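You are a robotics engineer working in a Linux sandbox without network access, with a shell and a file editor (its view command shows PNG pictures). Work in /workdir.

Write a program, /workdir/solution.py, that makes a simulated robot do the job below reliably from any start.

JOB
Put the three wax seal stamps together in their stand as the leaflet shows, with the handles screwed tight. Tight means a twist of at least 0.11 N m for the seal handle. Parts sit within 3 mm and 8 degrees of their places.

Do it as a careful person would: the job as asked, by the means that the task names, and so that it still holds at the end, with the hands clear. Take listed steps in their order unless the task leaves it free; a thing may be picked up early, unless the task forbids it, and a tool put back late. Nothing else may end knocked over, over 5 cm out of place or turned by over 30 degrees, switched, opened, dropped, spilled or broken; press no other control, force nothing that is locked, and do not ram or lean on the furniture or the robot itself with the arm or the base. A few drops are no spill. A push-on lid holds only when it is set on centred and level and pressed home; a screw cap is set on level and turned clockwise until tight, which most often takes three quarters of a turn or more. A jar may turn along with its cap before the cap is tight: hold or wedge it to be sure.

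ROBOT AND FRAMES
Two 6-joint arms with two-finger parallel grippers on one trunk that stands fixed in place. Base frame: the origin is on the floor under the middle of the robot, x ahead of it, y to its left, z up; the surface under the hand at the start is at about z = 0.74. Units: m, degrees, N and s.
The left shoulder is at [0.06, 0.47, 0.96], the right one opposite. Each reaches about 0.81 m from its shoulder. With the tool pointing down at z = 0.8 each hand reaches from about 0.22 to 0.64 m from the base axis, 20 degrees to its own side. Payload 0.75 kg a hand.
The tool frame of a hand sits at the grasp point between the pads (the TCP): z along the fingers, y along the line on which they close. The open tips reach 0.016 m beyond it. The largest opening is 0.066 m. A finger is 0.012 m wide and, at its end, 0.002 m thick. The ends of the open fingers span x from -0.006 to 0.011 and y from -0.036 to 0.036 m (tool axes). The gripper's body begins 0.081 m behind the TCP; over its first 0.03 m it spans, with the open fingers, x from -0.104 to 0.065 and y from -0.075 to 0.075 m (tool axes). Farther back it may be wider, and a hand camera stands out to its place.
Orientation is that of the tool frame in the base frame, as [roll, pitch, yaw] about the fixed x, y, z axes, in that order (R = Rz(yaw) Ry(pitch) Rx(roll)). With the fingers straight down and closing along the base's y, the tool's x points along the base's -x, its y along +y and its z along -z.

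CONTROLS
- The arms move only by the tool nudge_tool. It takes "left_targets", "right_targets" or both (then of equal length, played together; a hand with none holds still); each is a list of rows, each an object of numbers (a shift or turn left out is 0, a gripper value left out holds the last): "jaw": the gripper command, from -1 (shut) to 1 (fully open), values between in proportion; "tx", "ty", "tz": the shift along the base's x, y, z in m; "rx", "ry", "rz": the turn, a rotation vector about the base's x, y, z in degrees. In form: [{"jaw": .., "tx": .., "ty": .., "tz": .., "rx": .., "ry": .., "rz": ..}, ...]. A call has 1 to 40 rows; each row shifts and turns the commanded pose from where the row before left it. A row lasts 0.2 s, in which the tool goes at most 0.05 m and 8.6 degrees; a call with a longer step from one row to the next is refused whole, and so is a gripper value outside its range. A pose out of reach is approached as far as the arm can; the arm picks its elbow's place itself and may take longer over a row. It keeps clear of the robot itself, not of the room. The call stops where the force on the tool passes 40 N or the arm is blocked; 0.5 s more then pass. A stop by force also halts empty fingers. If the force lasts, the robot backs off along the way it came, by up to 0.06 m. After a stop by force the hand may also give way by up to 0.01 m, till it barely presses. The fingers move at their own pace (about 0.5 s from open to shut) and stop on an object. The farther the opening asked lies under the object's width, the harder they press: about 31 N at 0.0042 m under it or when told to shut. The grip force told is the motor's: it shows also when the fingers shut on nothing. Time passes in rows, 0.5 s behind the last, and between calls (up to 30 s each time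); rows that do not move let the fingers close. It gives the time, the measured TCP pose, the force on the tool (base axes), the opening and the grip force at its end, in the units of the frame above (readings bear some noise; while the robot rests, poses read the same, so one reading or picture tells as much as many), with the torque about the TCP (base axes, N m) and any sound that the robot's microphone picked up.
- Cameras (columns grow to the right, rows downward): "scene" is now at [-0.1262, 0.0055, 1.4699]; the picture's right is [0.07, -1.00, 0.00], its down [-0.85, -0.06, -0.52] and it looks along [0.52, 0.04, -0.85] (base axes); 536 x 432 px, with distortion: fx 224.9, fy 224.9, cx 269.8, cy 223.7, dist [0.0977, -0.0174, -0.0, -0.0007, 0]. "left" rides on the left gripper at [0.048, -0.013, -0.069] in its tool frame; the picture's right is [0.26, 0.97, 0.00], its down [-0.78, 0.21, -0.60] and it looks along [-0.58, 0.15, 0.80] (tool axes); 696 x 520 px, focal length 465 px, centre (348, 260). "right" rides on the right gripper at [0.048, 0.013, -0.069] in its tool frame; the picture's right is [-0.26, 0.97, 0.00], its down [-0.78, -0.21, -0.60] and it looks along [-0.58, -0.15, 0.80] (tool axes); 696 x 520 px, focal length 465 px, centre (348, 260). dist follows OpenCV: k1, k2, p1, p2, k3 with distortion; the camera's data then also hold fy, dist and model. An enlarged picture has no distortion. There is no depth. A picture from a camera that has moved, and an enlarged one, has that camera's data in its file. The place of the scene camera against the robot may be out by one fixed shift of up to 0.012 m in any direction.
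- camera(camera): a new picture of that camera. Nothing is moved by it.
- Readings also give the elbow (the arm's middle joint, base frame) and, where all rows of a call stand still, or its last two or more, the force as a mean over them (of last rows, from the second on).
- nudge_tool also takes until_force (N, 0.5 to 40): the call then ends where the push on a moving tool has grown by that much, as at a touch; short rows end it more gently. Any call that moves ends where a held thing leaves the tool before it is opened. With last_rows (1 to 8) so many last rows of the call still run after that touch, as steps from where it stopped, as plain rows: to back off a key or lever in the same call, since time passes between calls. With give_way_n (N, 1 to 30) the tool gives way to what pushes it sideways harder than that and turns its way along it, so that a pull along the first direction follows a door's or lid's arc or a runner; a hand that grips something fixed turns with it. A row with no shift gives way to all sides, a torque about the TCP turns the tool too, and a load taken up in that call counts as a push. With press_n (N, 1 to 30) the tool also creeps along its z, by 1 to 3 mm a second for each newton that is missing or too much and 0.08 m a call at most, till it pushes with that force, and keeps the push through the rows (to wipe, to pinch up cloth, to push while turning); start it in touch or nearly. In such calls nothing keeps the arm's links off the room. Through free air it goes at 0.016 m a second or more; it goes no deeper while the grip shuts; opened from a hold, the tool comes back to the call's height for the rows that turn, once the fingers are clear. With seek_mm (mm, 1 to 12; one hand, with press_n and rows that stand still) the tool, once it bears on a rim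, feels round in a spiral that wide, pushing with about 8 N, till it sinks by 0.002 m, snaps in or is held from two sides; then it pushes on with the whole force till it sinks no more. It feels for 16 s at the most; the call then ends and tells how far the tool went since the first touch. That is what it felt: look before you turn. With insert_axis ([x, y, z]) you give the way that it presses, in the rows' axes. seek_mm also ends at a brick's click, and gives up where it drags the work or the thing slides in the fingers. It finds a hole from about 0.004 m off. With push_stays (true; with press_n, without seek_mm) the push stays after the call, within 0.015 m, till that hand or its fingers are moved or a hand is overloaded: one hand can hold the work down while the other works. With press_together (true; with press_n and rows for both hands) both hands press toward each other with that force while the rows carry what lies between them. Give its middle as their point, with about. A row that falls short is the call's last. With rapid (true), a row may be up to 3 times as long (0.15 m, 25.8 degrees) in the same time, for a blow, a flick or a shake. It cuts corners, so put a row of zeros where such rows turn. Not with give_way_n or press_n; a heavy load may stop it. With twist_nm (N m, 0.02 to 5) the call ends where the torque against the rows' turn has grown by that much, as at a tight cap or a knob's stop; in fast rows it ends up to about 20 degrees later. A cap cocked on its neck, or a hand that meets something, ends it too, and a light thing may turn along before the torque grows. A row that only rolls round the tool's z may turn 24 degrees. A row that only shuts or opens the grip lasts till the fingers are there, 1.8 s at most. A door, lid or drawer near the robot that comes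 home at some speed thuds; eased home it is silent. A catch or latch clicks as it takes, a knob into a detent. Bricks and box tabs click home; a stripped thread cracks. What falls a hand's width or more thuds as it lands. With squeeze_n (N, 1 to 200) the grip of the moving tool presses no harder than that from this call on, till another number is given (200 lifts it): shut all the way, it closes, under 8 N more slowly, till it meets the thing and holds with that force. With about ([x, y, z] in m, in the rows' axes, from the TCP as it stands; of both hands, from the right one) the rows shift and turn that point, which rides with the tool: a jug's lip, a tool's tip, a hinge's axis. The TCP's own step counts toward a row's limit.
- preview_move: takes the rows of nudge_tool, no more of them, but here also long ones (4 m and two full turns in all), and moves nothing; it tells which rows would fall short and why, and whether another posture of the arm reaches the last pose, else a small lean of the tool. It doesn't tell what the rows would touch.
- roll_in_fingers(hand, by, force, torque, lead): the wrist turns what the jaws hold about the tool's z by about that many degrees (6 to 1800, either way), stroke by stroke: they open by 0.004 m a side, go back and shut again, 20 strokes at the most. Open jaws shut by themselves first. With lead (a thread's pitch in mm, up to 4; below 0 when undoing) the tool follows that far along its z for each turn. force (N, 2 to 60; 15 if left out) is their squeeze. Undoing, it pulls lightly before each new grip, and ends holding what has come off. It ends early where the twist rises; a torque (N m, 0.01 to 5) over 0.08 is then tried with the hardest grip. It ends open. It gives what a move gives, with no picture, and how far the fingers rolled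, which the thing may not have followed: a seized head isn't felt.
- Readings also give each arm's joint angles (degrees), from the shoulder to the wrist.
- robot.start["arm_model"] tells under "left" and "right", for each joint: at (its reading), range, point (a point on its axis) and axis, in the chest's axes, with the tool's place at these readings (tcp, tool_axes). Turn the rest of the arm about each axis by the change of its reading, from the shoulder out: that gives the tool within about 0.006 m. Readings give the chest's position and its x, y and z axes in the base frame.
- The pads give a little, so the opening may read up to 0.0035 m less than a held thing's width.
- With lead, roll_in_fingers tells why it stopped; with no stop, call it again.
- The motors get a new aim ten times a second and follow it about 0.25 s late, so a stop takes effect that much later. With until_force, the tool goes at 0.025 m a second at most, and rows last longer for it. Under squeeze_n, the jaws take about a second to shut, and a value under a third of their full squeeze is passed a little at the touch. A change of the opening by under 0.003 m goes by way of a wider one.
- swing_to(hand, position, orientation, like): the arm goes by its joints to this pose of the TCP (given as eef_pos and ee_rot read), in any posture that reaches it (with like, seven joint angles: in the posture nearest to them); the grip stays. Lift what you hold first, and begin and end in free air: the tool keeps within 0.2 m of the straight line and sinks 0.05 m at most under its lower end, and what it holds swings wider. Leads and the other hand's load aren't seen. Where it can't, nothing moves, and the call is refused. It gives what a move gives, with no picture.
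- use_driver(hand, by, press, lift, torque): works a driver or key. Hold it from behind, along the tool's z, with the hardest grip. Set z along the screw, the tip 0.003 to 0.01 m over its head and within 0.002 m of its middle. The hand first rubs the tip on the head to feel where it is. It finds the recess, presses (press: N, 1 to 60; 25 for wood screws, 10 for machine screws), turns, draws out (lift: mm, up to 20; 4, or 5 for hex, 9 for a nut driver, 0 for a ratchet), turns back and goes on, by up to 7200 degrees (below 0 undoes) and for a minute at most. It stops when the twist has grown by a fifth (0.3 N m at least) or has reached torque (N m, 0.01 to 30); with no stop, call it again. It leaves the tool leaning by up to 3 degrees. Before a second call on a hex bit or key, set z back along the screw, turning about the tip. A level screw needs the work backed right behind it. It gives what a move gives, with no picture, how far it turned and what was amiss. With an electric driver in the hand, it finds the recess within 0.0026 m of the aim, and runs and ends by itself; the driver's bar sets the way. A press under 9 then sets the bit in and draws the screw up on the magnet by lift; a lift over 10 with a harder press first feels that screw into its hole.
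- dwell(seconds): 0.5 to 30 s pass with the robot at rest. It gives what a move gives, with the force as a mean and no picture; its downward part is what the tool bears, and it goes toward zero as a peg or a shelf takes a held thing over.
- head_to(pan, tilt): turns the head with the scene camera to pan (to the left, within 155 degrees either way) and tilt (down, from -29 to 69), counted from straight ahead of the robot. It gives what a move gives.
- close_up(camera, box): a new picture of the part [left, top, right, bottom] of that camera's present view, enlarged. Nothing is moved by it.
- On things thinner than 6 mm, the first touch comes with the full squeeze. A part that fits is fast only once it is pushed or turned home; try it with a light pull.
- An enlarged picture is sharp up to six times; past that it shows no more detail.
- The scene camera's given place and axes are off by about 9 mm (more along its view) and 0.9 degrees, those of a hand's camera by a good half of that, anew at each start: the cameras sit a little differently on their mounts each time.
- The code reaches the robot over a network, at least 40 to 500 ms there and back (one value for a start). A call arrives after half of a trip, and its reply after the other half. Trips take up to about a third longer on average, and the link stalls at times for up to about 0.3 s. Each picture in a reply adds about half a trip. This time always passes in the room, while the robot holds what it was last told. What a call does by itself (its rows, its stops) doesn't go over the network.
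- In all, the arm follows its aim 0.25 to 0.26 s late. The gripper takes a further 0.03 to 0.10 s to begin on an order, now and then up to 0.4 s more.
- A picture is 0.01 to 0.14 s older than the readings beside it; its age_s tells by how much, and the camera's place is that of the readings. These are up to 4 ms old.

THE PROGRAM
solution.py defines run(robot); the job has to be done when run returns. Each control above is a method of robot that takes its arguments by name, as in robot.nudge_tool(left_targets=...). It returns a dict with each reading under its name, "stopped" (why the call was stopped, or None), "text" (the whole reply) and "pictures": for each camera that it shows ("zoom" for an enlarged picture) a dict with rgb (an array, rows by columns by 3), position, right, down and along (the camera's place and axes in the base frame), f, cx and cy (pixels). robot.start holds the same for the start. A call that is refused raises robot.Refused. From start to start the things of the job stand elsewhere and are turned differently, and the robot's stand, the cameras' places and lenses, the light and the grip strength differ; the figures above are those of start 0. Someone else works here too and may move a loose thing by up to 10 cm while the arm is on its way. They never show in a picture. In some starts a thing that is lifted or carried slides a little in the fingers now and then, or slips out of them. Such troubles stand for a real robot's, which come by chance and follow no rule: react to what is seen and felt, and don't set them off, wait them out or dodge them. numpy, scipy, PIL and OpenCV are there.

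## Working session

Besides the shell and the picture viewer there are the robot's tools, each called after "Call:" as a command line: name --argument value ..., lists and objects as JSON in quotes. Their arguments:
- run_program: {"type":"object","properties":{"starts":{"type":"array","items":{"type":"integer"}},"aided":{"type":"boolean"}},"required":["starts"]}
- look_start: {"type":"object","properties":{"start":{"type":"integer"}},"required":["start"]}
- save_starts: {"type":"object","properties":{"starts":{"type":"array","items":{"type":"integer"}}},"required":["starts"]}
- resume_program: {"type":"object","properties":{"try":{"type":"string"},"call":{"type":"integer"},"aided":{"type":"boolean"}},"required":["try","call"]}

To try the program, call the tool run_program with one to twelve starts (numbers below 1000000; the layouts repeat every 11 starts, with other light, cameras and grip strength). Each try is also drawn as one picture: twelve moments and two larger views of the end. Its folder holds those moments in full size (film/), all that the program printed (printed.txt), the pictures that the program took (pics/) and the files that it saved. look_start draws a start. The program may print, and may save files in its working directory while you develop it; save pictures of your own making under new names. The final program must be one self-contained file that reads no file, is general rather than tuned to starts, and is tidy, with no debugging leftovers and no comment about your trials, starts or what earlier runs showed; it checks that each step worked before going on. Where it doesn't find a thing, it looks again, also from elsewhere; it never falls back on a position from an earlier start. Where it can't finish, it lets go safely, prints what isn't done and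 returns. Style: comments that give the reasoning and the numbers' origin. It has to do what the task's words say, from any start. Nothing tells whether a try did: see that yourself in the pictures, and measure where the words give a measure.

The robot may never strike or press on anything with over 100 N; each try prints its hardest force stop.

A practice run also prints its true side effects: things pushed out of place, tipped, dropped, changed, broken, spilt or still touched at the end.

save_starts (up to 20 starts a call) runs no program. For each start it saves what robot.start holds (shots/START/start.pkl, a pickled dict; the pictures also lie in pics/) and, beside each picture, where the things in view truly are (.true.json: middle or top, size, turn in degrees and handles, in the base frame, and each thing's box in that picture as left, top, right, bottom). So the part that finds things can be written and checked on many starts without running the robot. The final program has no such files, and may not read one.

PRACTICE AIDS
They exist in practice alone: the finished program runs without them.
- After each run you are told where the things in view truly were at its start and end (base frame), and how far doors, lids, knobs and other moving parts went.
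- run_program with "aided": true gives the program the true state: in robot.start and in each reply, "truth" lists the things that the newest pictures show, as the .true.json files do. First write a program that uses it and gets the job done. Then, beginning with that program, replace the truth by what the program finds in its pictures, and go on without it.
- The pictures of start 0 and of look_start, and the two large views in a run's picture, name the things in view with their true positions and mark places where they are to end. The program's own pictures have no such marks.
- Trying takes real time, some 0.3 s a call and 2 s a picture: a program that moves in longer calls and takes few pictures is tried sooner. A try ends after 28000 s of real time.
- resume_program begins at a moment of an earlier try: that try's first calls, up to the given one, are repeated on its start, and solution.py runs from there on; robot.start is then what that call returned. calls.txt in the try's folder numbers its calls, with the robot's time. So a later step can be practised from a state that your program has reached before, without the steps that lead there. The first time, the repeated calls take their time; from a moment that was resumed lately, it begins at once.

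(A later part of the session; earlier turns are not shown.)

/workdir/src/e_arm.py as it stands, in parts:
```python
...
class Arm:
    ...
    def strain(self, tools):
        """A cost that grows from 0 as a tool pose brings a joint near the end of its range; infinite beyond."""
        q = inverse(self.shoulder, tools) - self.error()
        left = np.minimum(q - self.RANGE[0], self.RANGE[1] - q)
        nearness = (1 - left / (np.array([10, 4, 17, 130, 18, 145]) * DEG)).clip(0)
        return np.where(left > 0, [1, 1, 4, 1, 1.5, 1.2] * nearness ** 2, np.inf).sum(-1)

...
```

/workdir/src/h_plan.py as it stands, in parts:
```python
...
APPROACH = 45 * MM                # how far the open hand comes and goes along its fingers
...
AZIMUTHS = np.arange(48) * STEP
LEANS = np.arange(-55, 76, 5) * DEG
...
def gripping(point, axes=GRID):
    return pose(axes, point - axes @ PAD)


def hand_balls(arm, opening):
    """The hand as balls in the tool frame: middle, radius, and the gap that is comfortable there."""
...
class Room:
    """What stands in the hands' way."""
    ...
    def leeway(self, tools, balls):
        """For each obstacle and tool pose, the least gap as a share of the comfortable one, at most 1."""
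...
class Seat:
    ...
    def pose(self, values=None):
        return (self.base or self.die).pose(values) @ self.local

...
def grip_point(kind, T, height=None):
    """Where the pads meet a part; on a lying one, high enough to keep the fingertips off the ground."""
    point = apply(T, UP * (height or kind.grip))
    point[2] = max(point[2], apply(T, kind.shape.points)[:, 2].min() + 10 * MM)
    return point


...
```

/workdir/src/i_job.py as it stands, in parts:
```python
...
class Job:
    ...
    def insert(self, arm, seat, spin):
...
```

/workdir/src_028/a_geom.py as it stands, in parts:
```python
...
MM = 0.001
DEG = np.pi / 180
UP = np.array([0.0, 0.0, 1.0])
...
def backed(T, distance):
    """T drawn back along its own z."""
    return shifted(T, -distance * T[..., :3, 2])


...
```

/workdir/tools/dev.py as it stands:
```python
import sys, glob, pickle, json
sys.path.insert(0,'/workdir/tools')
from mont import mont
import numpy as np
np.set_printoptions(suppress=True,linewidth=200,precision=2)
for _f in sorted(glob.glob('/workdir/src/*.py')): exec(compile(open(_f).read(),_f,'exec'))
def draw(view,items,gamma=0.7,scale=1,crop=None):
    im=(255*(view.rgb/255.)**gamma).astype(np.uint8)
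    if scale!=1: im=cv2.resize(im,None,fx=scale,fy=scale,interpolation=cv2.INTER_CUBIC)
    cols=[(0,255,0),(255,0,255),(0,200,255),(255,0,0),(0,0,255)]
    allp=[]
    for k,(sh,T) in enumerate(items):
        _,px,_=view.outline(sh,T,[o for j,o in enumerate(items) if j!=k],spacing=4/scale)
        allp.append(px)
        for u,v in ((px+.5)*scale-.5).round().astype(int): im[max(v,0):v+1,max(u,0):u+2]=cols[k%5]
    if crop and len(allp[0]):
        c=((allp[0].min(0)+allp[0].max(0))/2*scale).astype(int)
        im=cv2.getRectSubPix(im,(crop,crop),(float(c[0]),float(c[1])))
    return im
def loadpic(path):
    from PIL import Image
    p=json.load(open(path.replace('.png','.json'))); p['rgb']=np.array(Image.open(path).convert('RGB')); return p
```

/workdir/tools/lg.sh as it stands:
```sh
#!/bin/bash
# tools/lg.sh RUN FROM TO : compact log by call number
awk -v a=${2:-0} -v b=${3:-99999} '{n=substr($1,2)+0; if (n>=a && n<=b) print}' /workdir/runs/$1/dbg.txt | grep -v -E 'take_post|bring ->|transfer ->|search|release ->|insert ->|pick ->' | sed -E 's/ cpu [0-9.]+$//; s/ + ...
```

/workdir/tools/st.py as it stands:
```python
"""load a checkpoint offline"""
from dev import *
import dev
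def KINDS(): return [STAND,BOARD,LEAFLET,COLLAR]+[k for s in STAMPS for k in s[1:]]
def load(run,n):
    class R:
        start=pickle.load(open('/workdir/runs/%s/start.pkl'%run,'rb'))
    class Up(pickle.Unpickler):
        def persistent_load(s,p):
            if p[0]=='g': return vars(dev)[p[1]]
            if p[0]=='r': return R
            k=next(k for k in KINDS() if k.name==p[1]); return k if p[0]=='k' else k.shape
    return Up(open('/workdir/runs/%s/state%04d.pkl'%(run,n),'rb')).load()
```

```bash
cd /workdir; grep -E 'INJECT|transfer plan' runs/033_start70/dbg.txt | cut -c1-130; ls runs/033_start70/state* | head -6; cat > /tmp/t1.py <<'E'
import sys,time; sys.path.insert(0,'/workdir/tools')
from st import *
n=int(sorted(glob.glob('/workdir/runs/033_start70/state*'))[5][-8:-4])
j=load('033_start70',n); w=j.world; p=w.dies[2]; T=p.pose(); print(n,T[:3,3].round(3).tolist(),T[:3,2],T[:3,1])
room=Room(w,p)
for h in (6,16,32):
 for rise in (0,5,10):
  tools=gripping(grip_point(p.kind,T,h*MM)+UP*rise*MM)
  for arm in w.arms:
    ok=np.isfinite(arm.strain(tools))
    if not ok.any(): continue
    way=backed(tools[ok][:,None],APPROACH*np.array([[0],[.5],[1]]))
    for op in (.0,.03,.05):
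        sh={o:s.min(-1) for o,s in room.leeway(way,hand_balls(arm,op)).items()}
        m=np.min(list(sh.values()),0); k=m.argmax(); a,l=np.argwhere(ok)[k]
        if m[k]>0: print(h,rise,arm.name,ok.sum(),'op',op,'best %.2f az %.0f lean %.0f'%(m[k],AZIMUTHS[a]/DEG,LEANS[l]/DEG),{str(o):round(float(s[k]),2) for o,s in sh.items() if s[k]<1})
E
python3 /tmp/t1.py;  grep -E 'INJECT|RAISED|transfer plan|fetch|STOP|TEXT|REACH|lay_down ' runs/033_start68/dbg.txt | grep -v -E '  (transfer|pick|bring) RAISED|->' | cut -c1-150 | head -50
```

```text
[30 51s] transfer plan square die [0.478, 0.34, 0.742] t0 direct True hold 16 0.0
[38 65s] INJECT drop of square die at [0.5  0.31 0.8 ] 2 10
[38 65s] INJECT only a halt
[56 86s] transfer plan square die [0.35, -0.056, 0.74] t0 direct True hold 16 0.0
[86 134s] transfer plan oblong die [0.591, 0.187, 0.749] t0 direct True hold 16 0.0
[94 149s] INJECT drop of oblong die at [0.58 0.08 0.82] 6 12
runs/033_start70/state0030.pkl
runs/033_start70/state0056.pkl
runs/033_start70/state0086.pkl
runs/033_start70/state0108.pkl
runs/033_start70/state0115.pkl
runs/033_start70/state0122.pkl
122 [0.584, 0.081, 0.757] [ 1.    0.04 -0.  ] [-0.04  1.    0.03]
6 0 left 221 op 0.0 best 0.11 az 285 lean 25 {'stand': 0.11, 'board': 0.15}
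6 5 left 226 op 0.0 best 0.44 az 278 lean 30 {'stand': 0.44}
6 5 left 226 op 0.03 best 0.09 az 172 lean -20 {'stand': 0.09, 'square die': 0.96}
6 5 left 226 op 0.05 best 0.03 az 352 lean 25 {'stand': 0.03}
6 10 left 228 op 0.0 best 1.00 az 278 lean 30 {}
6 10 left 228 op 0.03 best 0.91 az 0 lean 25 {'stand': 0.91}
6 10 left 228 op 0.05 best 0.77 az 0 lean 25 {'stand': 0.77}
16 0 left 192 op 0.0 best 0.24 az 112 lean -25 {'stand': 0.36, 'board': 0.24}
16 0 left 192 op 0.03 best 0.16 az 180 lean -25 {'stand': 0.16, 'board': 0.16}
16 0 left 192 op 0.05 best 0.12 az 180 lean -25 {'stand': 0.14, 'board': 0.12}
16 5 left 194 op 0.0 best 1.00 az 97 lean -35 {}
16 5 left 194 op 0.03 best 1.00 az 352 lean 25 {}
16 5 left 194 op 0.05 best 0.85 az 0 lean 30 {'stand': 0.85, 'board': 0.98}
16 10 left 198 op 0.0 best 1.00 az 97 lean -40 {}
16 10 left 198 op 0.03 best 1.00 az 0 lean 30 {}
16 10 left 198 op 0.05 best 1.00 az 0 lean 30 {}
32 0 left 158 op 0.0 best 0.24 az 127 lean -25 {'board': 0.24}
32 0 left 158 op 0.03 best 0.16 az 127 lean -25 {'stand': 0.37, 'board': 0.16, 'square die': 0.61}
32 0 left 158 op 0.05 best 0.12 az 158 lean -25 {'stand': 0.43, 'board': 0.12, 'square die': 0.37}
32 5 left 160 op 0.0 best 1.00 az 105 lean -40 {}
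32 5 left 160 op 0.03 best 1.00 az 180 lean -35 {}
32 5 left 160 op 0.05 best 1.00 az 165 lean -25 {}
32 10 left 164 op 0.0 best 1.00 az 105 lean -45 {}
32 10 left 164 op 0.03 best 1.00 az 105 lean -35 {}
32 10 left 164 op 0.05 best 1.00 az 7 lean 40 {}
[32 53s] transfer plan square die [0.548, -0.189, 0.748] t0 direct True hold 16 0.0
[64 109s] transfer plan oblong die [0.346, 0.101, 0.74] t0 direct True hold 16 0.0
[72 125s] STOP stopped in row 8 (right hand): the held thing left the tool; the commanded pose is now the measured one
[85 132s] transfer plan oblong die [0.361, 0.087, 0.744] t92 direct False hold 7 2.5
[103 171s] transfer plan oblong die [0.297, 0.103, 0.749] t92 direct False hold 16 0.0
[120 211s] transfer plan oblong die [0.313, 0.037, 0.739] t0 direct True hold 16 0.0
[128 234s] INJECT drop of oblong die at [0.31 0.04 0.76] 0 9
[144 246s] transfer plan oblong die [0.314, 0.039, 0.739] t0 direct True hold 16 0.0
[152 267s] INJECT drop of oblong die at [0.35 0.04 0.8 ] 2 9
[168 279s] fetch oblong die
[176 300s] lay_down left
[200 320s] transfer plan oblong die [0.302, 0.052, 0.739] t0 direct True hold 16 0.0
[207 339s] STOP stopped in row 7 (right hand): the held thing left the tool; the commanded pose is now the measured one
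[220 347s] transfer plan oblong die [0.3, 0.05, 0.739] t0 direct True hold 16 0.0
[250 403s] transfer plan hexagonal die [0.58, 0.272, 0.748] t0 direct True hold 16 0.0
[254 417s]   reach_for RAISED the hexagonal die isn't where it was
[265 422s] transfer plan hexagonal die [0.498, 0.254, 0.748] t0 direct True hold 16 0.0
[298 482s] transfer plan collar [0.384, 0.236, 0.739] t0 direct True hold 16 0.0
[348 546s] REACH row 2 (row 2: joint 2 at its end (1 is at the shoulder); short by 0.007 m and 1.0 degrees)
[348 546s]   trim RAISED left hand out of reach, approached as far as the arm can
[348 546s]   insert RAISED left hand out of reach, approached as far as the arm can
[374 584s] transfer plan collar [0.314, 0.034, 0.74] t0 direct True hold 16 0.0
[505 734s] STOP stopped in row 1 (left hand): the held thing left the tool; the commanded pose is now the measured one
[505 734s]   sink RAISED stopped in row 1 (left hand): the held thing left the tool; the commanded pose is now the measured one
[505 734s]   insert RAISED stopped in row 1 (left hand): the held thing left the tool; the commanded pose is now the measured one
[506 734s] STOP stopped in row 1 (left hand): the held thing left the tool; the commanded pose is now the measured one
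[525 757s] transfer plan collar [0.479, -0.115, 0.748] t0 direct True hold 16 0.0
[559 819s] transfer plan collar [0.438, -0.244, 0.748] t0 direct True hold 16 0.0
[593 881s] fetch collar
[601 897s] lay_down right
[632 924s] transfer plan collar [0.301, 0.024, 0.749] t92 direct False hold 16 0.0
[648 955s] transfer plan collar [0.308, 0.049, 0.749] t91 direct False hold 16 0.0
[665 990s] transfer plan collar [0.314, -0.16, 0.739] t1 direct True hold 16 0.0
[694 1036s] transfer plan teal handle [0.313, 0.266, 0.739] t0 direct True hold 16 0.0
[777 1255s] transfer plan red handle [0.412, -0.058, 0.75] t88 direct False hold 16 0.0
[794 1291s] transfer plan red handle [0.314, -0.08, 0.739] t0 direct True hold 16 0.0
[822 1343s]   insert RAISED the red handle doesn't show square in its seat
[878 1518s] transfer plan yellow handle [0.45, 0.16, 0.748] t0 direct True hold 16 0.0
[892 1540s] transfer plan yellow handle [0.311, 0.078, 0.74] t0 direct True hold 16 0.0
```

```bash
cd /workdir && tools/lg.sh 033_start68 298 349 | grep -v -E 'stand s0.[5-9]' | cut -c1-200 | sed 's/ yaw .*//' 
```

```text
[298 482s] #157 r hex die s0.58 n 288 sur 0.9 d [0.2 -0.3 -0.5 0.3 1.5 -0.7] err [1.5 -1.8 -0.7] tilt 2/0
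[298 482s] is_filled -> True hex die off [0 -0.3 0 0.1 0.2 -0.5]
[298 482s] transfer plan collar [0.384, 0.236, 0.739] t0 direct True hold 16 0.0
[301 490s] #158 l collar s0.52 n 120 sur 0.3 d [-1 -0.2 0.3 0.1 0.2 -1.6] err [-0.7 -1 -0.]
[301 490s] #159 l teal handle s0.85 n 22 sur 0.6 d [-0.5 0.1 0 -0.1 -0.1 0.4] err [0.9 -0.7 -0.5]
[301 490s] see None #160 l yellow handle s0.00 n 0 sur 0.0 d [0 0 0 0 0 0.] 
[303 492s] #161 l collar s0.57 n 165 sur 0.4 d [-0.5 0.1 0.3 0 0.2 -0.8] err [-0.2 -1.4 0.3]
[305 496s] reach_for -> True l [385.1 232.9 760.7] az6 l14 bend105 w33.7 F[5 -5 -7.] M[-0.28 -0.08 -0.02] 
[309 503s] #162 l collar s0.75 n 140 sur 0.5 d [0.5 -0.5 0.6 -0.3 -0.1 0.1] err [0.7 0.1 0.5]
[309 503s] #164 l square die s0.63 n 183 sur 3.8 d [0.2 0.6 -0.5 -0.2 0.1 -0.4] err [-0.4 -1.6 0.1]
[309 503s] insert left seat collar .
[312 510s] #165 l collar s0.73 n 139 sur 0.0 d [0 0 0 -0.1 0.1 0.1] err [0.2 -0.2 -0.5]
[312 510s] #167 l square die s0.66 n 207 sur 2.0 d [0.2 0.2 -0.9 0 0.2 -0.4] err [-0.7 -1.1 0.1]
[313 510s] #169 r square die s0.61 n 282 sur 4.2 d [0.1 -0.2 -0.6 0.4 -0.3 -0.2] err [-0.7 -1.2 -0.1]
[313 510s] #170 r collar s0.77 n 50 sur 3.3 d [0.4 -0.4 0.3 0 -0.1 -0.1] err [0.2 -0.2 -0.4]
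[320 518s] trim -> None l [539.9 77.1 851.7] az-39 l13 bend31 w16.8 F[-24 20 -2.] M[-0.26 -0.13 -0.01] foot [-0.26 -1.78 24.01] it 7 truth ([0.539, 0.079, 0.837], 2)
[325 523s] sink -> None l [538 79.2 826.6] az-39 l11 bend30 w17.2 F[1 -1 8.] M[0.14 0.24 0.01] foot [-2.67 0.72 -1.08] it 5 truth ([0.537, 0.081, 0.813], 2)
[326 523s] #172 r square die s0.60 n 251 sur 3.6 d [0.4 0.2 -0.6 0.4 -0.5 -0.1] err [-0.8 -1.2 -0.2]
[326 523s] #173 r collar s0.64 n 46 sur 1.7 d [0.2 -0.1 0.6 -1.2 -1.4 0.1] err [-0.2 -0.8 -0.2] tilt 2/2
[328 526s] #174 l collar s0.72 n 137 sur 1.9 d [-0.1 -0.1 0.3 -2.3 -1.5 -0.1] err [-0.4 0.2 0.1] tilt 3/3
[328 526s] #176 l square die s0.67 n 211 sur 1.6 d [0.3 0.1 -0.2 -0.1 0.6 -0.1] err [-0.7 -1.1 -0.2]
[329 526s] #178 r square die s0.59 n 282 sur 2.0 d [0 0 -0.3 0.3 -0.4 -0.1] err [-0.7 -1.1 -0.3]
[329 526s] #179 r collar s0.77 n 47 sur 3.7 d [0.4 -0.2 0.4 -0.4 -0.3 0.1] err [-0.6 -1 -0.8] tilt 3/3
[334 532s] trim -> None l [542.1 77 848.] az-39 l8 bend17 w16.2 F[-22 20 -2.] M[-0.11 -0.27 -0.01] foot [1.21 -1.09 21.47] it 4 truth ([0.541, 0.079, 0.835], 1)
[337 535s] sink -> None l [539.8 78.7 825.4] az-39 l7 bend17 w16.2 F[18 -16 14.] M[0.11 0.36 0.] foot [-1.59 1.04 -1.1] it 3 truth ([0.538, 0.081, 0.813], 2)
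[338 535s] #181 r square die s0.62 n 250 sur 10.0 d [0.7 0 -0.7 0.4 -0.3 -0.] err [-0.7 -0.2 -0.3]
[338 535s] #182 r collar s0.68 n 42 sur 1.4 d [0.4 0 0.7 -1 -1.3 0.1] err [-0.1 -0.5 -0.2] tilt 2/2
[340 537s] #183 l collar s0.72 n 143 sur 0.9 d [-0.1 0 0.1 -1 -1.9 0.3] err [0.2 0.4 -0.1] tilt 2/3
[340 537s] #185 l square die s0.64 n 182 sur 1.7 d [0.3 -0.2 -0.2 -0.1 0.6 0.4] err [-0.5 -0.2 -0.2]
[341 537s] #187 r square die s0.60 n 282 sur 1.6 d [0.1 0.1 -0.3 0.2 -0.5 -0.1] err [-0.6 -0.2 -0.3]
[341 537s] #188 r collar s0.76 n 46 sur 0.6 d [0.2 -0.2 0.1 -0.2 -0.4 0.] err [0.2 0.3 0.] tilt 2/3
[348 546s] REACH row 2 (row 2: joint 2 at its end (1 is at the shoulder); short by 0.007 m and 1.0 degrees)
[348 546s] trim RAISED left hand out of reach, approached as far as the arm can
[348 546s] insert RAISED left hand out of reach, approached as far as the arm can
[348 546s] transfer RAISED left hand out of reach, approached as far as the arm can
[348 546s] bring RAISED left hand out of reach, approached as far as the arm can
[348 546s] recover seat collar
```

```bash
cd /workdir && ls && wc -l src/*.py && cat src/a_geom.py src/b_view.py src/c_things.py
```

```text
cases
dbg.txt
exp
mk.sh
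pics
runs
shots
solution.py
src
src_020
src_024
src_028
src_v2
start0
tools
   235 src/a_geom.py
   212 src/b_view.py
   146 src/c_things.py
    77 src/d_belief.py
   272 src/e_arm.py
   199 src/f_world.py
   176 src/g_find.py
   316 src/h_plan.py
   586 src/i_job.py
  2219 total
"""Puts the three wax seal stamps together in their stand: the dies, then the collars, then the handles.

The parts fit within half a millimetre, while the arms and cameras lie centimetres off their readings.
So nothing is taken from the readings alone:

- Models of the things are fitted to the edges in the pictures (Shape, View, Search).
- Each fit goes into one Kalman filter, which holds the things' places and the robot's own errors (Belief, World).
- The arms' aim leads each joint by what its friction takes (Arm, Move).
- Each grip is chosen with what has to follow in mind: reach, room, and standing up a part that lies (Room, Plan).
- Each step is checked in a picture. After trouble the hands get clear and the scene is searched anew (Job).

Lengths are in m and angles in radians, except where a comment says mm or degrees.
"""

import itertools

import cv2
import numpy as np
from scipy.spatial.transform import Rotation

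MM = 0.001
DEG = np.pi / 180
UP = np.array([0.0, 0.0, 1.0])


# ---------------------------------------------------------------- poses (4x4 matrices, or arrays of them)

def rot(vector):
    """Rotation matrix of a rotation vector (radians)."""
    return cv2.Rodrigues(np.asarray(vector, float))[0]


def rotvec(R):
    return Rotation.from_matrix(R[:3, :3]).as_rotvec()


def turn_about(axis, angle):
    """Rotation matrices about x, y or z (0, 1, 2), one for each angle given."""
    i, j = (axis + 1) % 3, (axis + 2) % 3
    R = np.zeros(np.shape(angle) + (3, 3))
    R[..., axis, axis] = 1
    R[..., i, i] = R[..., j, j] = np.cos(angle)
    R[..., j, i], R[..., i, j] = np.sin(angle), -np.sin(angle)
    return R


def ry(angle):
    return turn_about(1, angle)


def rz(angle):
    return turn_about(2, angle)


def pose(R=np.eye(3), p=(0, 0, 0)):
    T = np.zeros(np.broadcast_shapes(np.shape(R)[:-2], np.shape(p)[:-1]) + (4, 4))
    T[..., :3, :3], T[..., :3, 3], T[..., 3, 3] = R, p, 1
    return T


def inv(T):
    return pose(T[:3, :3].T, -T[:3, :3].T @ T[:3, 3])


def apply(T, points):
    return np.asarray(points) @ T[:3, :3].T + T[:3, 3]


def shifted(T, d):
    return pose(T[..., :3, :3], T[..., :3, 3] + d)


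def backed(T, distance):
    """T drawn back along its own z."""
    return shifted(T, -distance * T[..., :3, 2])


def nudged(T, d):
    """T shifted by d[:3] and turned about its own origin by d[3:], both in the outer frame."""
    return pose(rot(d[3:]) @ T[:3, :3], T[:3, 3] + d[:3])


def change(T, T0):
    """The d for which nudged(T0, d) is T."""
    return np.r_[T[:3, 3] - T0[:3, 3], rotvec(T[:3, :3] @ T0[:3, :3].T)]


def wrap(a, period=2 * np.pi):
    return (a + period / 2) % period - period / 2


def unit(v):
    return v / (np.linalg.norm(v, axis=-1, keepdims=True) + 1e-12)


def norm(v):
    return float(np.linalg.norm(v))


def heading(v):
    return float(np.arctan2(v[1], v[0]))


def lean_of(T):
    """Angle between a pose's z axis and the vertical."""
    return float(np.arccos(np.clip(T[2, 2], -1, 1)))


# ---------------------------------------------------------------- shapes

def circle(radius, n=32):
    a = 2 * np.pi * np.arange(n) / n
    return radius * np.c_[np.cos(a), np.sin(a)]


def rectangle(length, width):
    return np.array([[1, -1], [1, 1], [-1, 1], [-1, -1]]) * [length / 2, width / 2]


def ring(polygon, z):
    return np.c_[polygon, np.full(len(polygon), z)]


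class Shape:
    """A body made of convex blocks, with lines drawn on them; it tells which edges an eye sees."""

    def __init__(self):
        self.points = np.zeros((0, 3))
        self.planes = np.zeros((0, 4))      # outward normal and offset of each face
        self.edges = np.zeros((0, 4), int)  # two points, two faces
        self.crease = np.zeros(0, bool)     # seen also where it isn't on the outline
        self.owner = np.zeros(0, int)       # the block that an edge belongs to
        self.mouth = np.zeros(0, int)       # the pocket that it lies in, or -1
        self.blocks, self.mouths = [], []

    def _add(self, points, edges, crease, mouth=-1):
        edges = np.array(edges) + [len(self.points), len(self.points), 0, 0]
        self.points = np.vstack([self.points, points])
        self.edges = np.vstack([self.edges, edges])
        self.crease = np.r_[self.crease, crease].astype(bool)
        self.owner = np.r_[self.owner, np.full(len(edges), len(self.blocks) - 1)]
        self.mouth = np.r_[self.mouth, np.full(len(edges), mouth)]

    def block(self, rings, creases=True):
        """Adds the convex skin over rings of equally many points, given counter-clockwise from below up."""
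        rings = np.array(rings)
        m, n = rings.shape[:2]
        after = np.roll(rings, -1, axis=1)
        normals = unit(np.cross(after[1:] - rings[:-1], rings[1:] - after[:-1])).reshape(-1, 3)
        ends = [sign * unit(np.cross(rings[k], after[k]).sum(0)) for k, sign in ((0, -1), (-1, 1))]
        normals = np.vstack([normals, ends])
        offsets = np.sum(normals * np.vstack([rings[:-1].reshape(-1, 3), rings[0, 0], rings[-1, 0]]), 1)
        first, bottom, top = len(self.planes), (m - 1) * n, (m - 1) * n + 1
        edges = []
        for k, i in itertools.product(range(m), range(n)):
            edges.append((k * n + i, k * n + (i + 1) % n,
                          (k - 1) * n + i if k else bottom, k * n + i if k < m - 1 else top))
            if k < m - 1:
                edges.append((k * n + i, (k + 1) * n + i, k * n + (i - 1) % n, k * n + i))
        edges = np.array(edges)
        sharp = np.sum(normals[edges[:, 2]] * normals[edges[:, 3]], 1) < np.cos(40 * DEG)
        self.planes = np.vstack([self.planes, np.c_[normals, offsets]])
        self.blocks.append((slice(first, len(self.planes)), slice(len(self.points), len(self.points) + m * n)))
        self._add(rings.reshape(-1, 3), edges + [0, 0, first, first], sharp & creases)
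        return self

    def turned(self, profile, creases=True):
        """Adds a round block from (radius, height) pairs in mm."""
        return self.block([ring(circle(r * MM), z * MM) for r, z in profile], creases)

    def _face(self, normal):
        faces = self.blocks[-1][0]
        return faces.start + int(np.argmax(self.planes[faces, :3] @ normal))

    def mark(self, loop, normal):
        """Draws a closed line on the last block's face with that normal."""
        n, face = len(loop), self._face(normal)
        self._add(loop, [(i, (i + 1) % n, face, face) for i in range(n)], np.ones(n))
        return self

    def sink(self, mouth, throat, floor):
        """Sinks a pocket into the last block's top. Its lead-in is shaded almost like the top, so the
        mouth counts as an edge only where it hides what lies behind."""
        n, top, first = len(mouth), self._face(UP), len(self.planes)
        for upper, lower in ((mouth, throat), (throat, floor)):
            normals = unit(np.cross(np.roll(upper, -1, 0) - upper, lower - upper))
            self.planes = np.vstack([self.planes, np.c_[normals, np.sum(normals * upper, 1)]])
        self.mouths.append((mouth, throat))
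        i = np.arange(n)
        lead, wall, line = first + i, first + n + i, np.c_[i, (i + 1) % n]
        self._add(mouth, np.c_[line, np.full(n, top), lead], np.zeros(n))
        self._add(throat, np.c_[line, lead, lead], np.ones(n), len(self.mouths) - 1)
        self._add(floor, np.c_[line, wall, wall], np.ones(n), len(self.mouths) - 1)
        return self

    def hides(self, points, eye, owner=None):
        """Which of the points lie behind a block, other than their own, as seen from the eye."""
        hidden = np.zeros(len(points), bool)
        for k, (faces, _) in enumerate(self.blocks):
            normals, offsets = self.planes[faces, :3], self.planes[faces, 3]
            here = points @ normals.T - offsets + 0.05 * MM
            there = normals @ eye - offsets
            cross = here / np.where(np.abs(here - there) < 1e-12, 1e-12, here - there)
            enter = np.where(here > 0, np.where(there > 0, 2.0, cross), 0.0).max(1)
            leave = np.where((here <= 0) & (there > 0), cross, 1.0).min(1)
            hidden |= (enter < leave) & (True if owner is None else owner != k)
        return hidden

    def seen_edges(self, eye, step):
        """Points about every `step` along the edges in sight: edge numbers and fractions along them."""
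        facing = (self.planes[:, :3] @ eye - self.planes[:, 3]) / norm(eye)
        a, b = facing[self.edges[:, 2]], facing[self.edges[:, 3]]
        # On a face that is seen nearly edge on, a crease can't be told from the outline beside it.
        ids = np.flatnonzero(((a > 0) != (b > 0)) | (self.crease & (np.minimum(a, b) > 0.08)))
        start, end = self.points[self.edges[ids, 0]], self.points[self.edges[ids, 1]]
        length = np.linalg.norm(np.cross(end - start, unit(start - eye)), axis=1) + 1e-9
        total = np.cumsum(length)
        s = np.arange(step / 2, total[-1], step)
        k = np.searchsorted(total, s)
        ids, along = ids[k], 1 - (total[k] - s) / length[k]
        points = start[k] + along[:, None] * (end[k] - start[k])
        keep = ~self.hides(points, eye, self.owner[ids])
        for number, rims in enumerate(self.mouths):
            i = np.flatnonzero(self.mouth[ids] == number)
            for rim in rims:
                t = (rim[0, 2] - points[i, 2]) / (eye[2] - points[i, 2])
                at = (points[i] + t[:, None] * (eye - points[i]))[:, None, :2] - rim[:, :2]
                side = (np.roll(rim, -1, 0) - rim)[:, :2]
                keep[i] &= (side[:, 0] * at[..., 1] - side[:, 1] * at[..., 0] > -1e-9).all(1)
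        return ids[keep], along[keep]

    def on_edges(self, ids, along):
        """The points and directions that seen_edges names."""
        start, end = self.points[self.edges[ids, 0]], self.points[self.edges[ids, 1]]
        return start + along[:, None] * (end - start), unit(end - start)


# ---------------------------------------------------------------- fitting shapes to pictures

UNSEEN = 40   # of 255, what a hidden stretch of outline scores: about as much as chance gives one in sight
BORDER = 240  # pixels round the edge maps, for outlines that slide out of the picture


class View:
    """One picture with its colour gradients. Poses that it is given are in the camera's frame."""

    def __init__(self, picture):
        self.rgb = np.ascontiguousarray(picture["rgb"][..., :3])
        self.height, self.width = self.rgb.shape[:2]
        self.f = picture["f"]
        self.centre = np.array([picture["cx"], picture["cy"]]) - 0.5   # to array indices
        axes = np.array([picture["right"], picture["down"], picture["along"]]).T
        self.told = pose(Rotation.from_matrix(axes).as_matrix(), picture["position"])
        # Logarithms make an edge on the dark stand count like one on the bright board. The two
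        # colour channels are blind to shadows, so they weigh more.
        r, g, b = np.moveaxis(np.log(self.rgb.astype(np.float32) + 24), 2, 0)
        self.tone = np.dstack([cv2.GaussianBlur((r + 2 * g + b) / 4, (0, 0), 1.0),
                               cv2.GaussianBlur(1.5 * (r - g), (0, 0), 1.4),
                               cv2.GaussianBlur(1.2 * ((r + g) / 2 - b), (0, 0), 1.4)])
        self.gx = cv2.Scharr(self.tone, -1, 1, 0, scale=1 / 32)
        self.gy = cv2.Scharr(self.tone, -1, 0, 1, scale=1 / 32)
        # An edge has to stand out from the grain, which the median gradient measures.
        grain = np.median(np.sqrt((self.gx[::4, ::4] ** 2 + self.gy[::4, ::4] ** 2).sum(2)))
        self.faint = max(0.008, 2.0 * float(grain))
        self.free = np.ones((self.height, self.width), np.uint8)
        self.free[:2] = self.free[-2:] = self.free[:, :2] = self.free[:, -2:] = 0
        if "covered" in picture:
            self.free &= cv2.erode(picture["covered"].astype(np.uint8), np.ones((7, 7)))
        self._maps = {}

    def tint(self, name):
        """From 0 to 1, how surely each pixel has that colour. Wood stays under 0.5 and 0.6 in the two
        colour channels, and a colour cast moves them by about 0.1."""
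        red, yellow = self.tone[..., 1], self.tone[..., 2]
        excess = {"red": red - 0.55, "teal": -red - 0.25, "gold": np.minimum(yellow - 0.6, 0.9 - red)}[name]
        return np.clip(excess / 0.25, 0, 1)

    def gradient_products(self):
        pairs = (self.gx, self.gx), (self.gx, self.gy), (self.gy, self.gy)
        return [np.einsum("ijk,ijk->ij", a, b) for a, b in pairs]

    def roundness(self, radius):
        """High where edges of all directions lie within that radius, as at a small round thing."""
        xx, xy, yy = self.gradient_products()
        total = xx + yy + (2 * self.faint) ** 2
        xx, xy, yy = (cv2.GaussianBlur(m / total, (0, 0), 0.7 * radius) for m in (xx, xy, yy))
        return (xx + yy) / 2 - np.hypot((xx - yy) / 2, xy)

    def project(self, points):
        return self.centre + self.f * points[..., :2] / np.maximum(points[..., 2:], 1e-3)

    def ray(self, pixel):
        return unit(np.r_[(np.asarray(pixel) - self.centre) / self.f, 1])

    def silhouette(self, shape, T, grow=0):
        mask = np.zeros((self.height, self.width), np.uint8)
        for _, points in shape.blocks:
            points = apply(T, shape.points[points])
            if points[:, 2].min() > 2 * MM:
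                hull = cv2.convexHull(np.clip(self.project(points), -3e4, 3e4).astype(np.float32))
                cv2.fillConvexPoly(mask, np.round(hull * 4).astype(np.int32), 1, shift=2)
        if grow:
            kernel = cv2.getStructuringElement(cv2.MORPH_ELLIPSE, (2 * abs(grow) + 1,) * 2)
            mask = (cv2.dilate if grow > 0 else cv2.erode)(mask, kernel)
        return mask > 0

    def is_free(self, pixels):
        u, v = np.round(pixels).astype(int).T
        inside = (u >= 0) & (u < self.width) & (v >= 0) & (v < self.height)
        return inside & (self.free[v.clip(0, self.height - 1), u.clip(0, self.width - 1)] > 0)

    def outline(self, shape, T, others=(), spacing=3.0, clip=True):
        """The shape's edges in sight: points in space, pixels, and the edges' normals in the picture."""
        eye = inv(T)[:3, 3]
        ids, along = shape.seen_edges(eye, spacing * max(norm(eye), 0.08) / self.f)
        points, tangents = shape.on_edges(ids, along)
        points, tangents = apply(T, points), tangents @ T[:3, :3].T
        pixels = self.project(points)
        keep = np.flatnonzero((points[:, 2] > 0.015) & (self.is_free(pixels) if clip else True))
        for other, where in others:
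            back = inv(where)
            keep = keep[~other.hides(apply(back, points[keep]), back[:3, 3])]
        points, pixels = points[keep], pixels[keep]
        way = unit(self.project(points + 1e-4 * tangents[keep]) - pixels)
        return points, pixels, np.c_[way[:, 1], -way[:, 0]]

    def find_edges(self, pixels, normals, reach):
        """Along each normal: the offsets tried, and the strength (0 to 1) of the edges found at them."""
        s = np.arange(-np.ceil(reach) - 1, np.ceil(reach) + 1.1, 0.5 if reach < 6 else 1.0)
        at = (pixels[:, None] + s[:, None] * normals[:, None]).astype(np.float32)
        gx, gy = (cv2.remap(g, at, None, cv2.INTER_LINEAR) for g in (self.gx, self.gy))
        nx, ny = normals[:, 0, None, None], normals[:, 1, None, None]
        across = np.linalg.norm(nx * gx + ny * gy, axis=2)
        clean = np.maximum(across - 1.5 * np.linalg.norm(ny * gx - nx * gy, axis=2), 0)[:, 1:-1]
        before, here, after = across[:, :-2], across[:, 1:-1], across[:, 2:]
        peak = (here > before) & (here >= after) & (cv2.remap(self.free, at, None, cv2.INTER_NEAREST)[:, 1:-1] > 0)
        bend = np.minimum(before - 2 * here + after, -1e-9)
        offsets = s[1:-1] + (s[1] - s[0]) * np.clip(0.5 * (before - after) / bend, -0.5, 0.5)
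        strength = clean ** 2 / (clean ** 2 + self.faint ** 2) * (1 + clean / (clean + 0.05)) / 2
        return offsets, np.where(peak, strength, 0)

    def match(self, pixels, normals, reach):
        """For each point the offset of its likeliest edge, and a weight that fades with that offset."""
        offsets, strength = self.find_edges(pixels, normals, 2 * reach)
        worth = strength * np.exp(-0.5 * (offsets / reach) ** 2)
        best = np.arange(len(pixels)), worth.argmax(1)
        return offsets[best], worth[best]

    def jacobian(self, points, normals, origin):
        """Pixels that edge points move along their normals, by shift and by turn about the origin."""
        z = points[:, 2:]
        by_shift = self.f / z * np.c_[normals, -np.sum(normals * points[:, :2], 1, keepdims=True) / z]
        return np.c_[by_shift, np.cross(points - origin, by_shift)]

    def edge_maps(self, blur):
        """For twelve directions, how well each pixel passes for an edge with that normal."""
        if blur not in self._maps:
            xx, xy, yy = self.gradient_products()
            kernel = cv2.getStructuringElement(cv2.MORPH_ELLIPSE, (2 * blur + 1,) * 2)
            maps = np.full((12, self.height + 2 * BORDER, self.width + 2 * BORDER), UNSEEN, np.uint8)
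            for a, edges in zip(np.arange(12, dtype=np.float32) * np.pi / 12, maps[:, BORDER:-BORDER, BORDER:-BORDER]):
                across = np.maximum(np.cos(a) ** 2 * xx + np.sin(2 * a) * xy + np.sin(a) ** 2 * yy, 0)
                clean = np.maximum(np.sqrt(across) - 1.5 * np.sqrt(np.maximum(xx + yy - across, 0)), 0) ** 2
                clean /= clean + (1.5 * self.faint) ** 2
                clean = (cv2.dilate(clean, kernel) + cv2.GaussianBlur(clean, (0, 0), 0.7)) / 2
                edges[:] = np.where(self.free > 0, 255 * clean, UNSEEN)
            self._maps[blur] = maps
        return self._maps[blur]

    def slide(self, shape, T, reach, others=(), blur=2, most=160):
        """Slides the shape's outline over the picture by up to `reach` pixels: best score, and its pose."""
        _, pixels, normals = self.outline(shape, T, others, clip=False)
        reach = int(min(reach, BORDER // 2))
        near = (np.abs(pixels - [self.width / 2, self.height / 2])
                < np.array([self.width, self.height]) / 2 + reach - 2).all(1)
        if near.sum() < 8:
            return 0.0, T
        take = np.flatnonzero(near)
        take = take[np.linspace(0, len(take) - 1, min(most, len(take))).astype(int)]
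        maps = self.edge_maps(blur)
        bins = np.round(np.arctan2(normals[take, 1], normals[take, 0]) * 12 / np.pi).astype(int) % 12
        total = np.zeros((2 * reach + 1,) * 2, np.float32)
        for k, (u, v) in zip(bins, np.round(pixels[take]).astype(int) + BORDER - reach):
            total += maps[k, v:v + 2 * reach + 1, u:u + 2 * reach + 1]
        _, score, _, best = cv2.minMaxLoc(total)
        middle = pixels[take].mean(0)
        swing = rot(np.cross(self.ray(middle), self.ray(middle + best - reach)))
        return score / 255 / len(take), pose(swing) @ T


def stitched(pictures):
    """One picture out of enlarged ones that a camera took from one place."""
    f = max(p["f"] for p in pictures)
    corners = np.array([(np.array([(0, 0), p["rgb"].shape[1::-1]]) - (p["cx"], p["cy"])) * f / p["f"]
                        for p in pictures])
    centre = -corners.min((0, 1))
    size = tuple(np.ceil(corners.max((0, 1)) + centre).astype(int).tolist())
    total = 0
    for picture, (u, v) in zip(pictures, corners[:, 0] + centre):
        scale = f / picture["f"]
        inward = [np.minimum(np.arange(n), np.arange(n)[::-1]) for n in picture["rgb"].shape[:2]]
        weight = np.minimum.outer(*inward).astype(np.float32)[..., None]   # fades the seams
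        warp = np.array([[scale, 0, u + (scale - 1) / 2], [0, scale, v + (scale - 1) / 2]])
        total = total + cv2.warpAffine(np.dstack([picture["rgb"][..., :3] * weight, weight]), warp, size)
    rgb = (total[..., :3] / np.maximum(total[..., 3:], 1e-6)).round().astype(np.uint8)
    return dict(pictures[0], rgb=rgb, covered=total[..., 3] > 0, f=f, cx=centre[0], cy=centre[1])


class Fit:
    """A shape's pose T as fitted to edges, `count` points of them, of which the share `support` was found.

    By the edges alone the pose lies `shift` off the expected one, with the covariance `doubt`.
    """

    def __init__(self, T, support=0.0, count=0, shift=np.zeros(6), doubt=np.eye(6)):
        self.T, self.support, self.count, self.shift, self.doubt = T, support, count, shift, doubt
        self.surprise = 0.0   # the squared shift, in standard deviations


def fit_pose(sights, T, prior, reaches=(6, 4, 3, 2, 1.5, 1.2, 1.2), others=(), expected=None):
    """Pulls shapes that share one pose onto the edges of views from one place; `sights` pairs them.

    `prior` is the information (6x6) that holds the pose near `expected`; `reaches` are in pixels.
    """
    expected = T if expected is None else expected
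    for reach in reaches:
        rows = []
        for view, shape in sights:
            points, pixels, normals = view.outline(shape, T, others)
            if len(points) >= 8:
                offsets, weights = view.match(pixels, normals, reach)
                # Neighbouring points err alike, and bevels blur an edge by about 0.1 mm: a point
                # is worth much less than its own sharpness suggests.
                error = np.hypot(0.35, 0.1 * MM * view.f / points[:, 2]) * 4 * max(1, reach / 2)
                rows.append(np.c_[view.jacobian(points, normals, T[:3, 3]), offsets, weights, error])
        if not rows:
            return Fit(T)
        rows = np.vstack(rows)
        J, offsets, weights, error = rows[:, :6], rows[:, 6], rows[:, 7], rows[:, 8]
        step = np.zeros(6)
        for _ in range(3):
            w = weights / error ** 2 / (1 + ((offsets - J @ step) / (0.6 * reach)) ** 2)
            information = J.T @ (w[:, None] * J)
            step = np.linalg.solve(information + prior, J.T @ (w * offsets) - prior @ change(T, expected))
        T = nudged(T, step)
    doubt = np.linalg.inv(information + np.eye(6))   # a metre or a radian, where the edges tell nothing
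    return Fit(T, float(np.mean(weights)), len(weights), doubt @ (information + prior) @ change(T, expected), doubt)


# ---------------------------------------------------------------- the things of the job
# Sizes are in mm, measured in enlarged pictures. Each thing's frame stands in the middle of its
# underside, z up its axis. The stand's x points away from its label, that is, away from the robot.

TABLE = 0.74
BOARD_TOP, STAND_TOP, POCKET_FLOOR = 9 * MM, 22 * MM, 16 * MM
BOSS, STUD = 21 * MM, 42 * MM   # heights on a die: where the collar comes to rest, and the stud's tip
COLLAR_LENGTH = 13 * MM


def hexagon(across_flats):
    return circle(across_flats / np.sqrt(3), 6) @ rz(np.pi / 2)[:2, :2].T


def grown(polygon, by):
    side = unit(np.roll(polygon, -1, 0) - polygon)
    after = np.c_[side[:, 1], -side[:, 0]]
    before = np.roll(after, 1, 0)
    return polygon + by * (after + before) / (1 + np.sum(after * before, 1))[:, None]


def slab(length, width, low, high, rounding=0, at=(0, 0)):
    """An obstacle: an upright prism with rounded corners, as its middle, half sizes and corner radius."""
    return np.array([*at, (low + high) / 2, length / 2, width / 2, (high - low) / 2, rounding]) * MM


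def post(radius, low, high, at=(0, 0)):
    return slab(2 * radius, 2 * radius, low, high, radius, at)


class Kind:
    """How a thing looks, what room it takes, how it can come to rest, and where it is gripped.

    `rests` pairs each way of lying on a level surface with the turn after which it looks the same;
    a die fits its pocket again after the turn `period`.
    Parts are gripped on a round stretch, `grip` up their axis, where they are `width` thick, by fingers
    that lean up to `slant` against that axis. Let go with a tilt of `sway`, a part rights itself.
    """

    def __init__(self, name, shape, solids, rests=((np.eye(3), 0),), tint=None, period=0,
                 grip=0, width=0, slant=180, sway=0):
        self.name, self.shape, self.solids, self.tint = name, shape, np.array(solids), tint
        self.period, self.grip, self.width = period * DEG, grip * MM, width * MM
        self.slant, self.sway = slant * DEG, sway * DEG
        self.middle = (shape.points.min(0) + shape.points.max(0)) / 2
        self.rests = [(self.resting(R), repeat) for R, repeat in rests]

    def resting(self, R):
        """Its pose when turned by R, with its middle over the origin and its lowest point at height 0."""
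        return pose(R, np.r_[-(R @ self.middle)[:2], -(self.shape.points @ R[2]).min()])


def die_kind(name, outline, period, base):
    shape = (Shape().block([ring(outline * MM, z * MM) for z in (0.2, 11.8)])
             .turned([(8, 11.8), (8, 20.9)]).turned([(4, 20.9), (4, 40.3), (3.1, 42)]))
    # It may stand, lean on an edge, or lie on a face (90 degrees) or on the stud's tip (about 106).
    ways = [(22, side) for side in range(0, period, min(45, period // 2))]
    ways += [(98, side) for side in range(0, period, 90)]
    rests = [(np.eye(3), period * DEG)] + [(ry(tilt * DEG) @ rz(side * DEG), 360 * DEG) for tilt, side in ways]
    kind = Kind(f"{name} die", shape, [base, post(8, 12, 21), post(4, 21, 42)], rests, "gold", period,
                grip=32, width=8, slant=95, sway=20)
    kind.outline = outline * MM
    return kind


def handle_kind(colour, tint):
    profile = [(8.75, 0), (8.75, 10.5), (7.3, 20), (13.75, 42), (13.75, 63), (13.2, 65), (8.4, 69.5), (4.6, 72)]
    shape = Shape().turned(profile[:3]).mark(ring(circle(4.3 * MM), 0), -UP).turned(profile[2:], creases=False)
    return Kind(f"{colour} handle", shape, [post(9, 0, 28), post(13.75, 28, 72)],
                [(np.eye(3), 0), (ry(86 * DEG), 360 * DEG)], tint, grip=50, width=27.5)


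def collar_kind():
    hole = circle(4.5 * MM)
    shape = Shape().turned([(9, 0), (9, 13)]).mark(ring(hole, COLLAR_LENGTH), UP).mark(ring(hole, 0), -UP)
    return Kind("collar", shape, [post(9, 0, 13)], [(np.eye(3), 0), (ry(90 * DEG), 180 * DEG)],
                grip=10.3, width=18, sway=24)


# The leaflet's three stamps, from left to right: the pocket's place along the stand, the die and the handle.
STAMPS = [(60 * MM, die_kind("square", rectangle(24, 24), 90, slab(24, 24, 0, 12)), handle_kind("red", "red")),
          (0.0, die_kind("hexagonal", hexagon(25.6), 60, post(14.8, 0, 12)), handle_kind("teal", "teal")),
          (-60 * MM, die_kind("oblong", rectangle(19, 34), 180, slab(19, 34, 0, 12)), handle_kind("yellow", "gold"))]


def stand_kind():
    # The rounded top edges show 0.9 mm below the top. A pocket is 0.6 mm wider all round than its
    # die, and has a lead-in of 1.6 mm.
    shape = Shape().block([ring(rectangle(64, 196) * MM, z * MM) for z in (0, 21.1)])
    for y, die, _ in STAMPS:
        wall = grown(die.outline, 0.6 * MM) + [0, y]
        shape.sink(ring(grown(wall, 1.6 * MM), 21.9 * MM), ring(wall, 20.3 * MM), ring(wall, POCKET_FLOOR))
    label = np.array([[-32.2, y, z] for y, z in ((40.1, 7.8), (-40.1, 7.8), (-40.1, 19), (40.1, 19))])
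    shape.mark(label * MM, np.array([-1, 0, 0]))
    corner_blocks = [slab(82, 34, 0, 8, at=(0, y)) for y in (90, -90)]
    return Kind("stand", shape, [slab(64, 196, 0, 22)] + corner_blocks)


def board_kind():
    pegs = [(35, 225), (5, 165), (-55, 165), (60, -165), (-20, -225), (-55, -165)]
    shape = Shape().block([ring(rectangle(200, 530) * MM, z) for z in (0, BOARD_TOP)])
    return Kind("board", shape, [slab(200, 530, 0, 9)] + [post(3.5, 9, 17, peg) for peg in pegs])


def leaflet_kind():
    shape = Shape().block([ring(rectangle(1, 420) * MM, z * MM) for z in (0, 306)])
    frame = np.array([(-0.6, y, z) for y, z in ((202, 8), (-202, 8), (-202, 280), (202, 280))])
    shape.mark(frame * MM, np.array([-1, 0, 0]))
    return Kind("leaflet", shape, [slab(4, 420, 0, 306)], [(ry(29.5 * DEG), 0)])


STAND, BOARD, LEAFLET, COLLAR = stand_kind(), board_kind(), leaflet_kind(), collar_kind()
BOARD_FROM_STAND = pose(p=(-25 * MM, 0, -BOARD_TOP))


# ---------------------------------------------------------------- the hand, in the tool frame

FINGERTIP = 16.8 * MM


def finger_shape(opening):
    """Both fingers, as far back as the hand's camera sees them."""
    shape = Shape()
    for side in (1, -1):
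        rings = []
        for z, (x0, x1), (y0, y1) in ((-25 * MM, (-16.6, 16.4), (4.06, 20.4)), (FINGERTIP, (-1.7, 8.3), (0, 1.6))):
            corners = np.array([(x1, y0), (x1, y1), (x0, y1), (x0, y0)]) * MM + [0, opening / 2]
            rings.append(ring((corners * [1, side])[::side], z))
        shape.block(rings)
    real = (shape.points[shape.edges[:, :2], 2] > 0).any(1)   # the cut at the back is no edge
    shape.edges, shape.crease, shape.owner, shape.mouth = (
        a[real] for a in (shape.edges, shape.crease, shape.owner, shape.mouth))
    return shape


def finger_mask(opening):
    """Both fingers at full length and a little too large, to keep their edges out of other things' fits."""
    sections = np.array([(-60, -30, 30, 4, 34), (-25, -18, 18, 3.3, 21.5), (17.6, -2.5, 9.1, -0.5, 2.4)]) * MM
    shape = Shape()
    for side in (1, -1):
        rings = [ring(((np.array([(x1, y0), (x1, y1), (x0, y1), (x0, y0)]) + [0, opening / 2]) * [1, side])[::side], z)
                 for z, x0, x1, y0, y1 in sections]
        shape.block(rings[:2]).block(rings[1:])
    return shape
```

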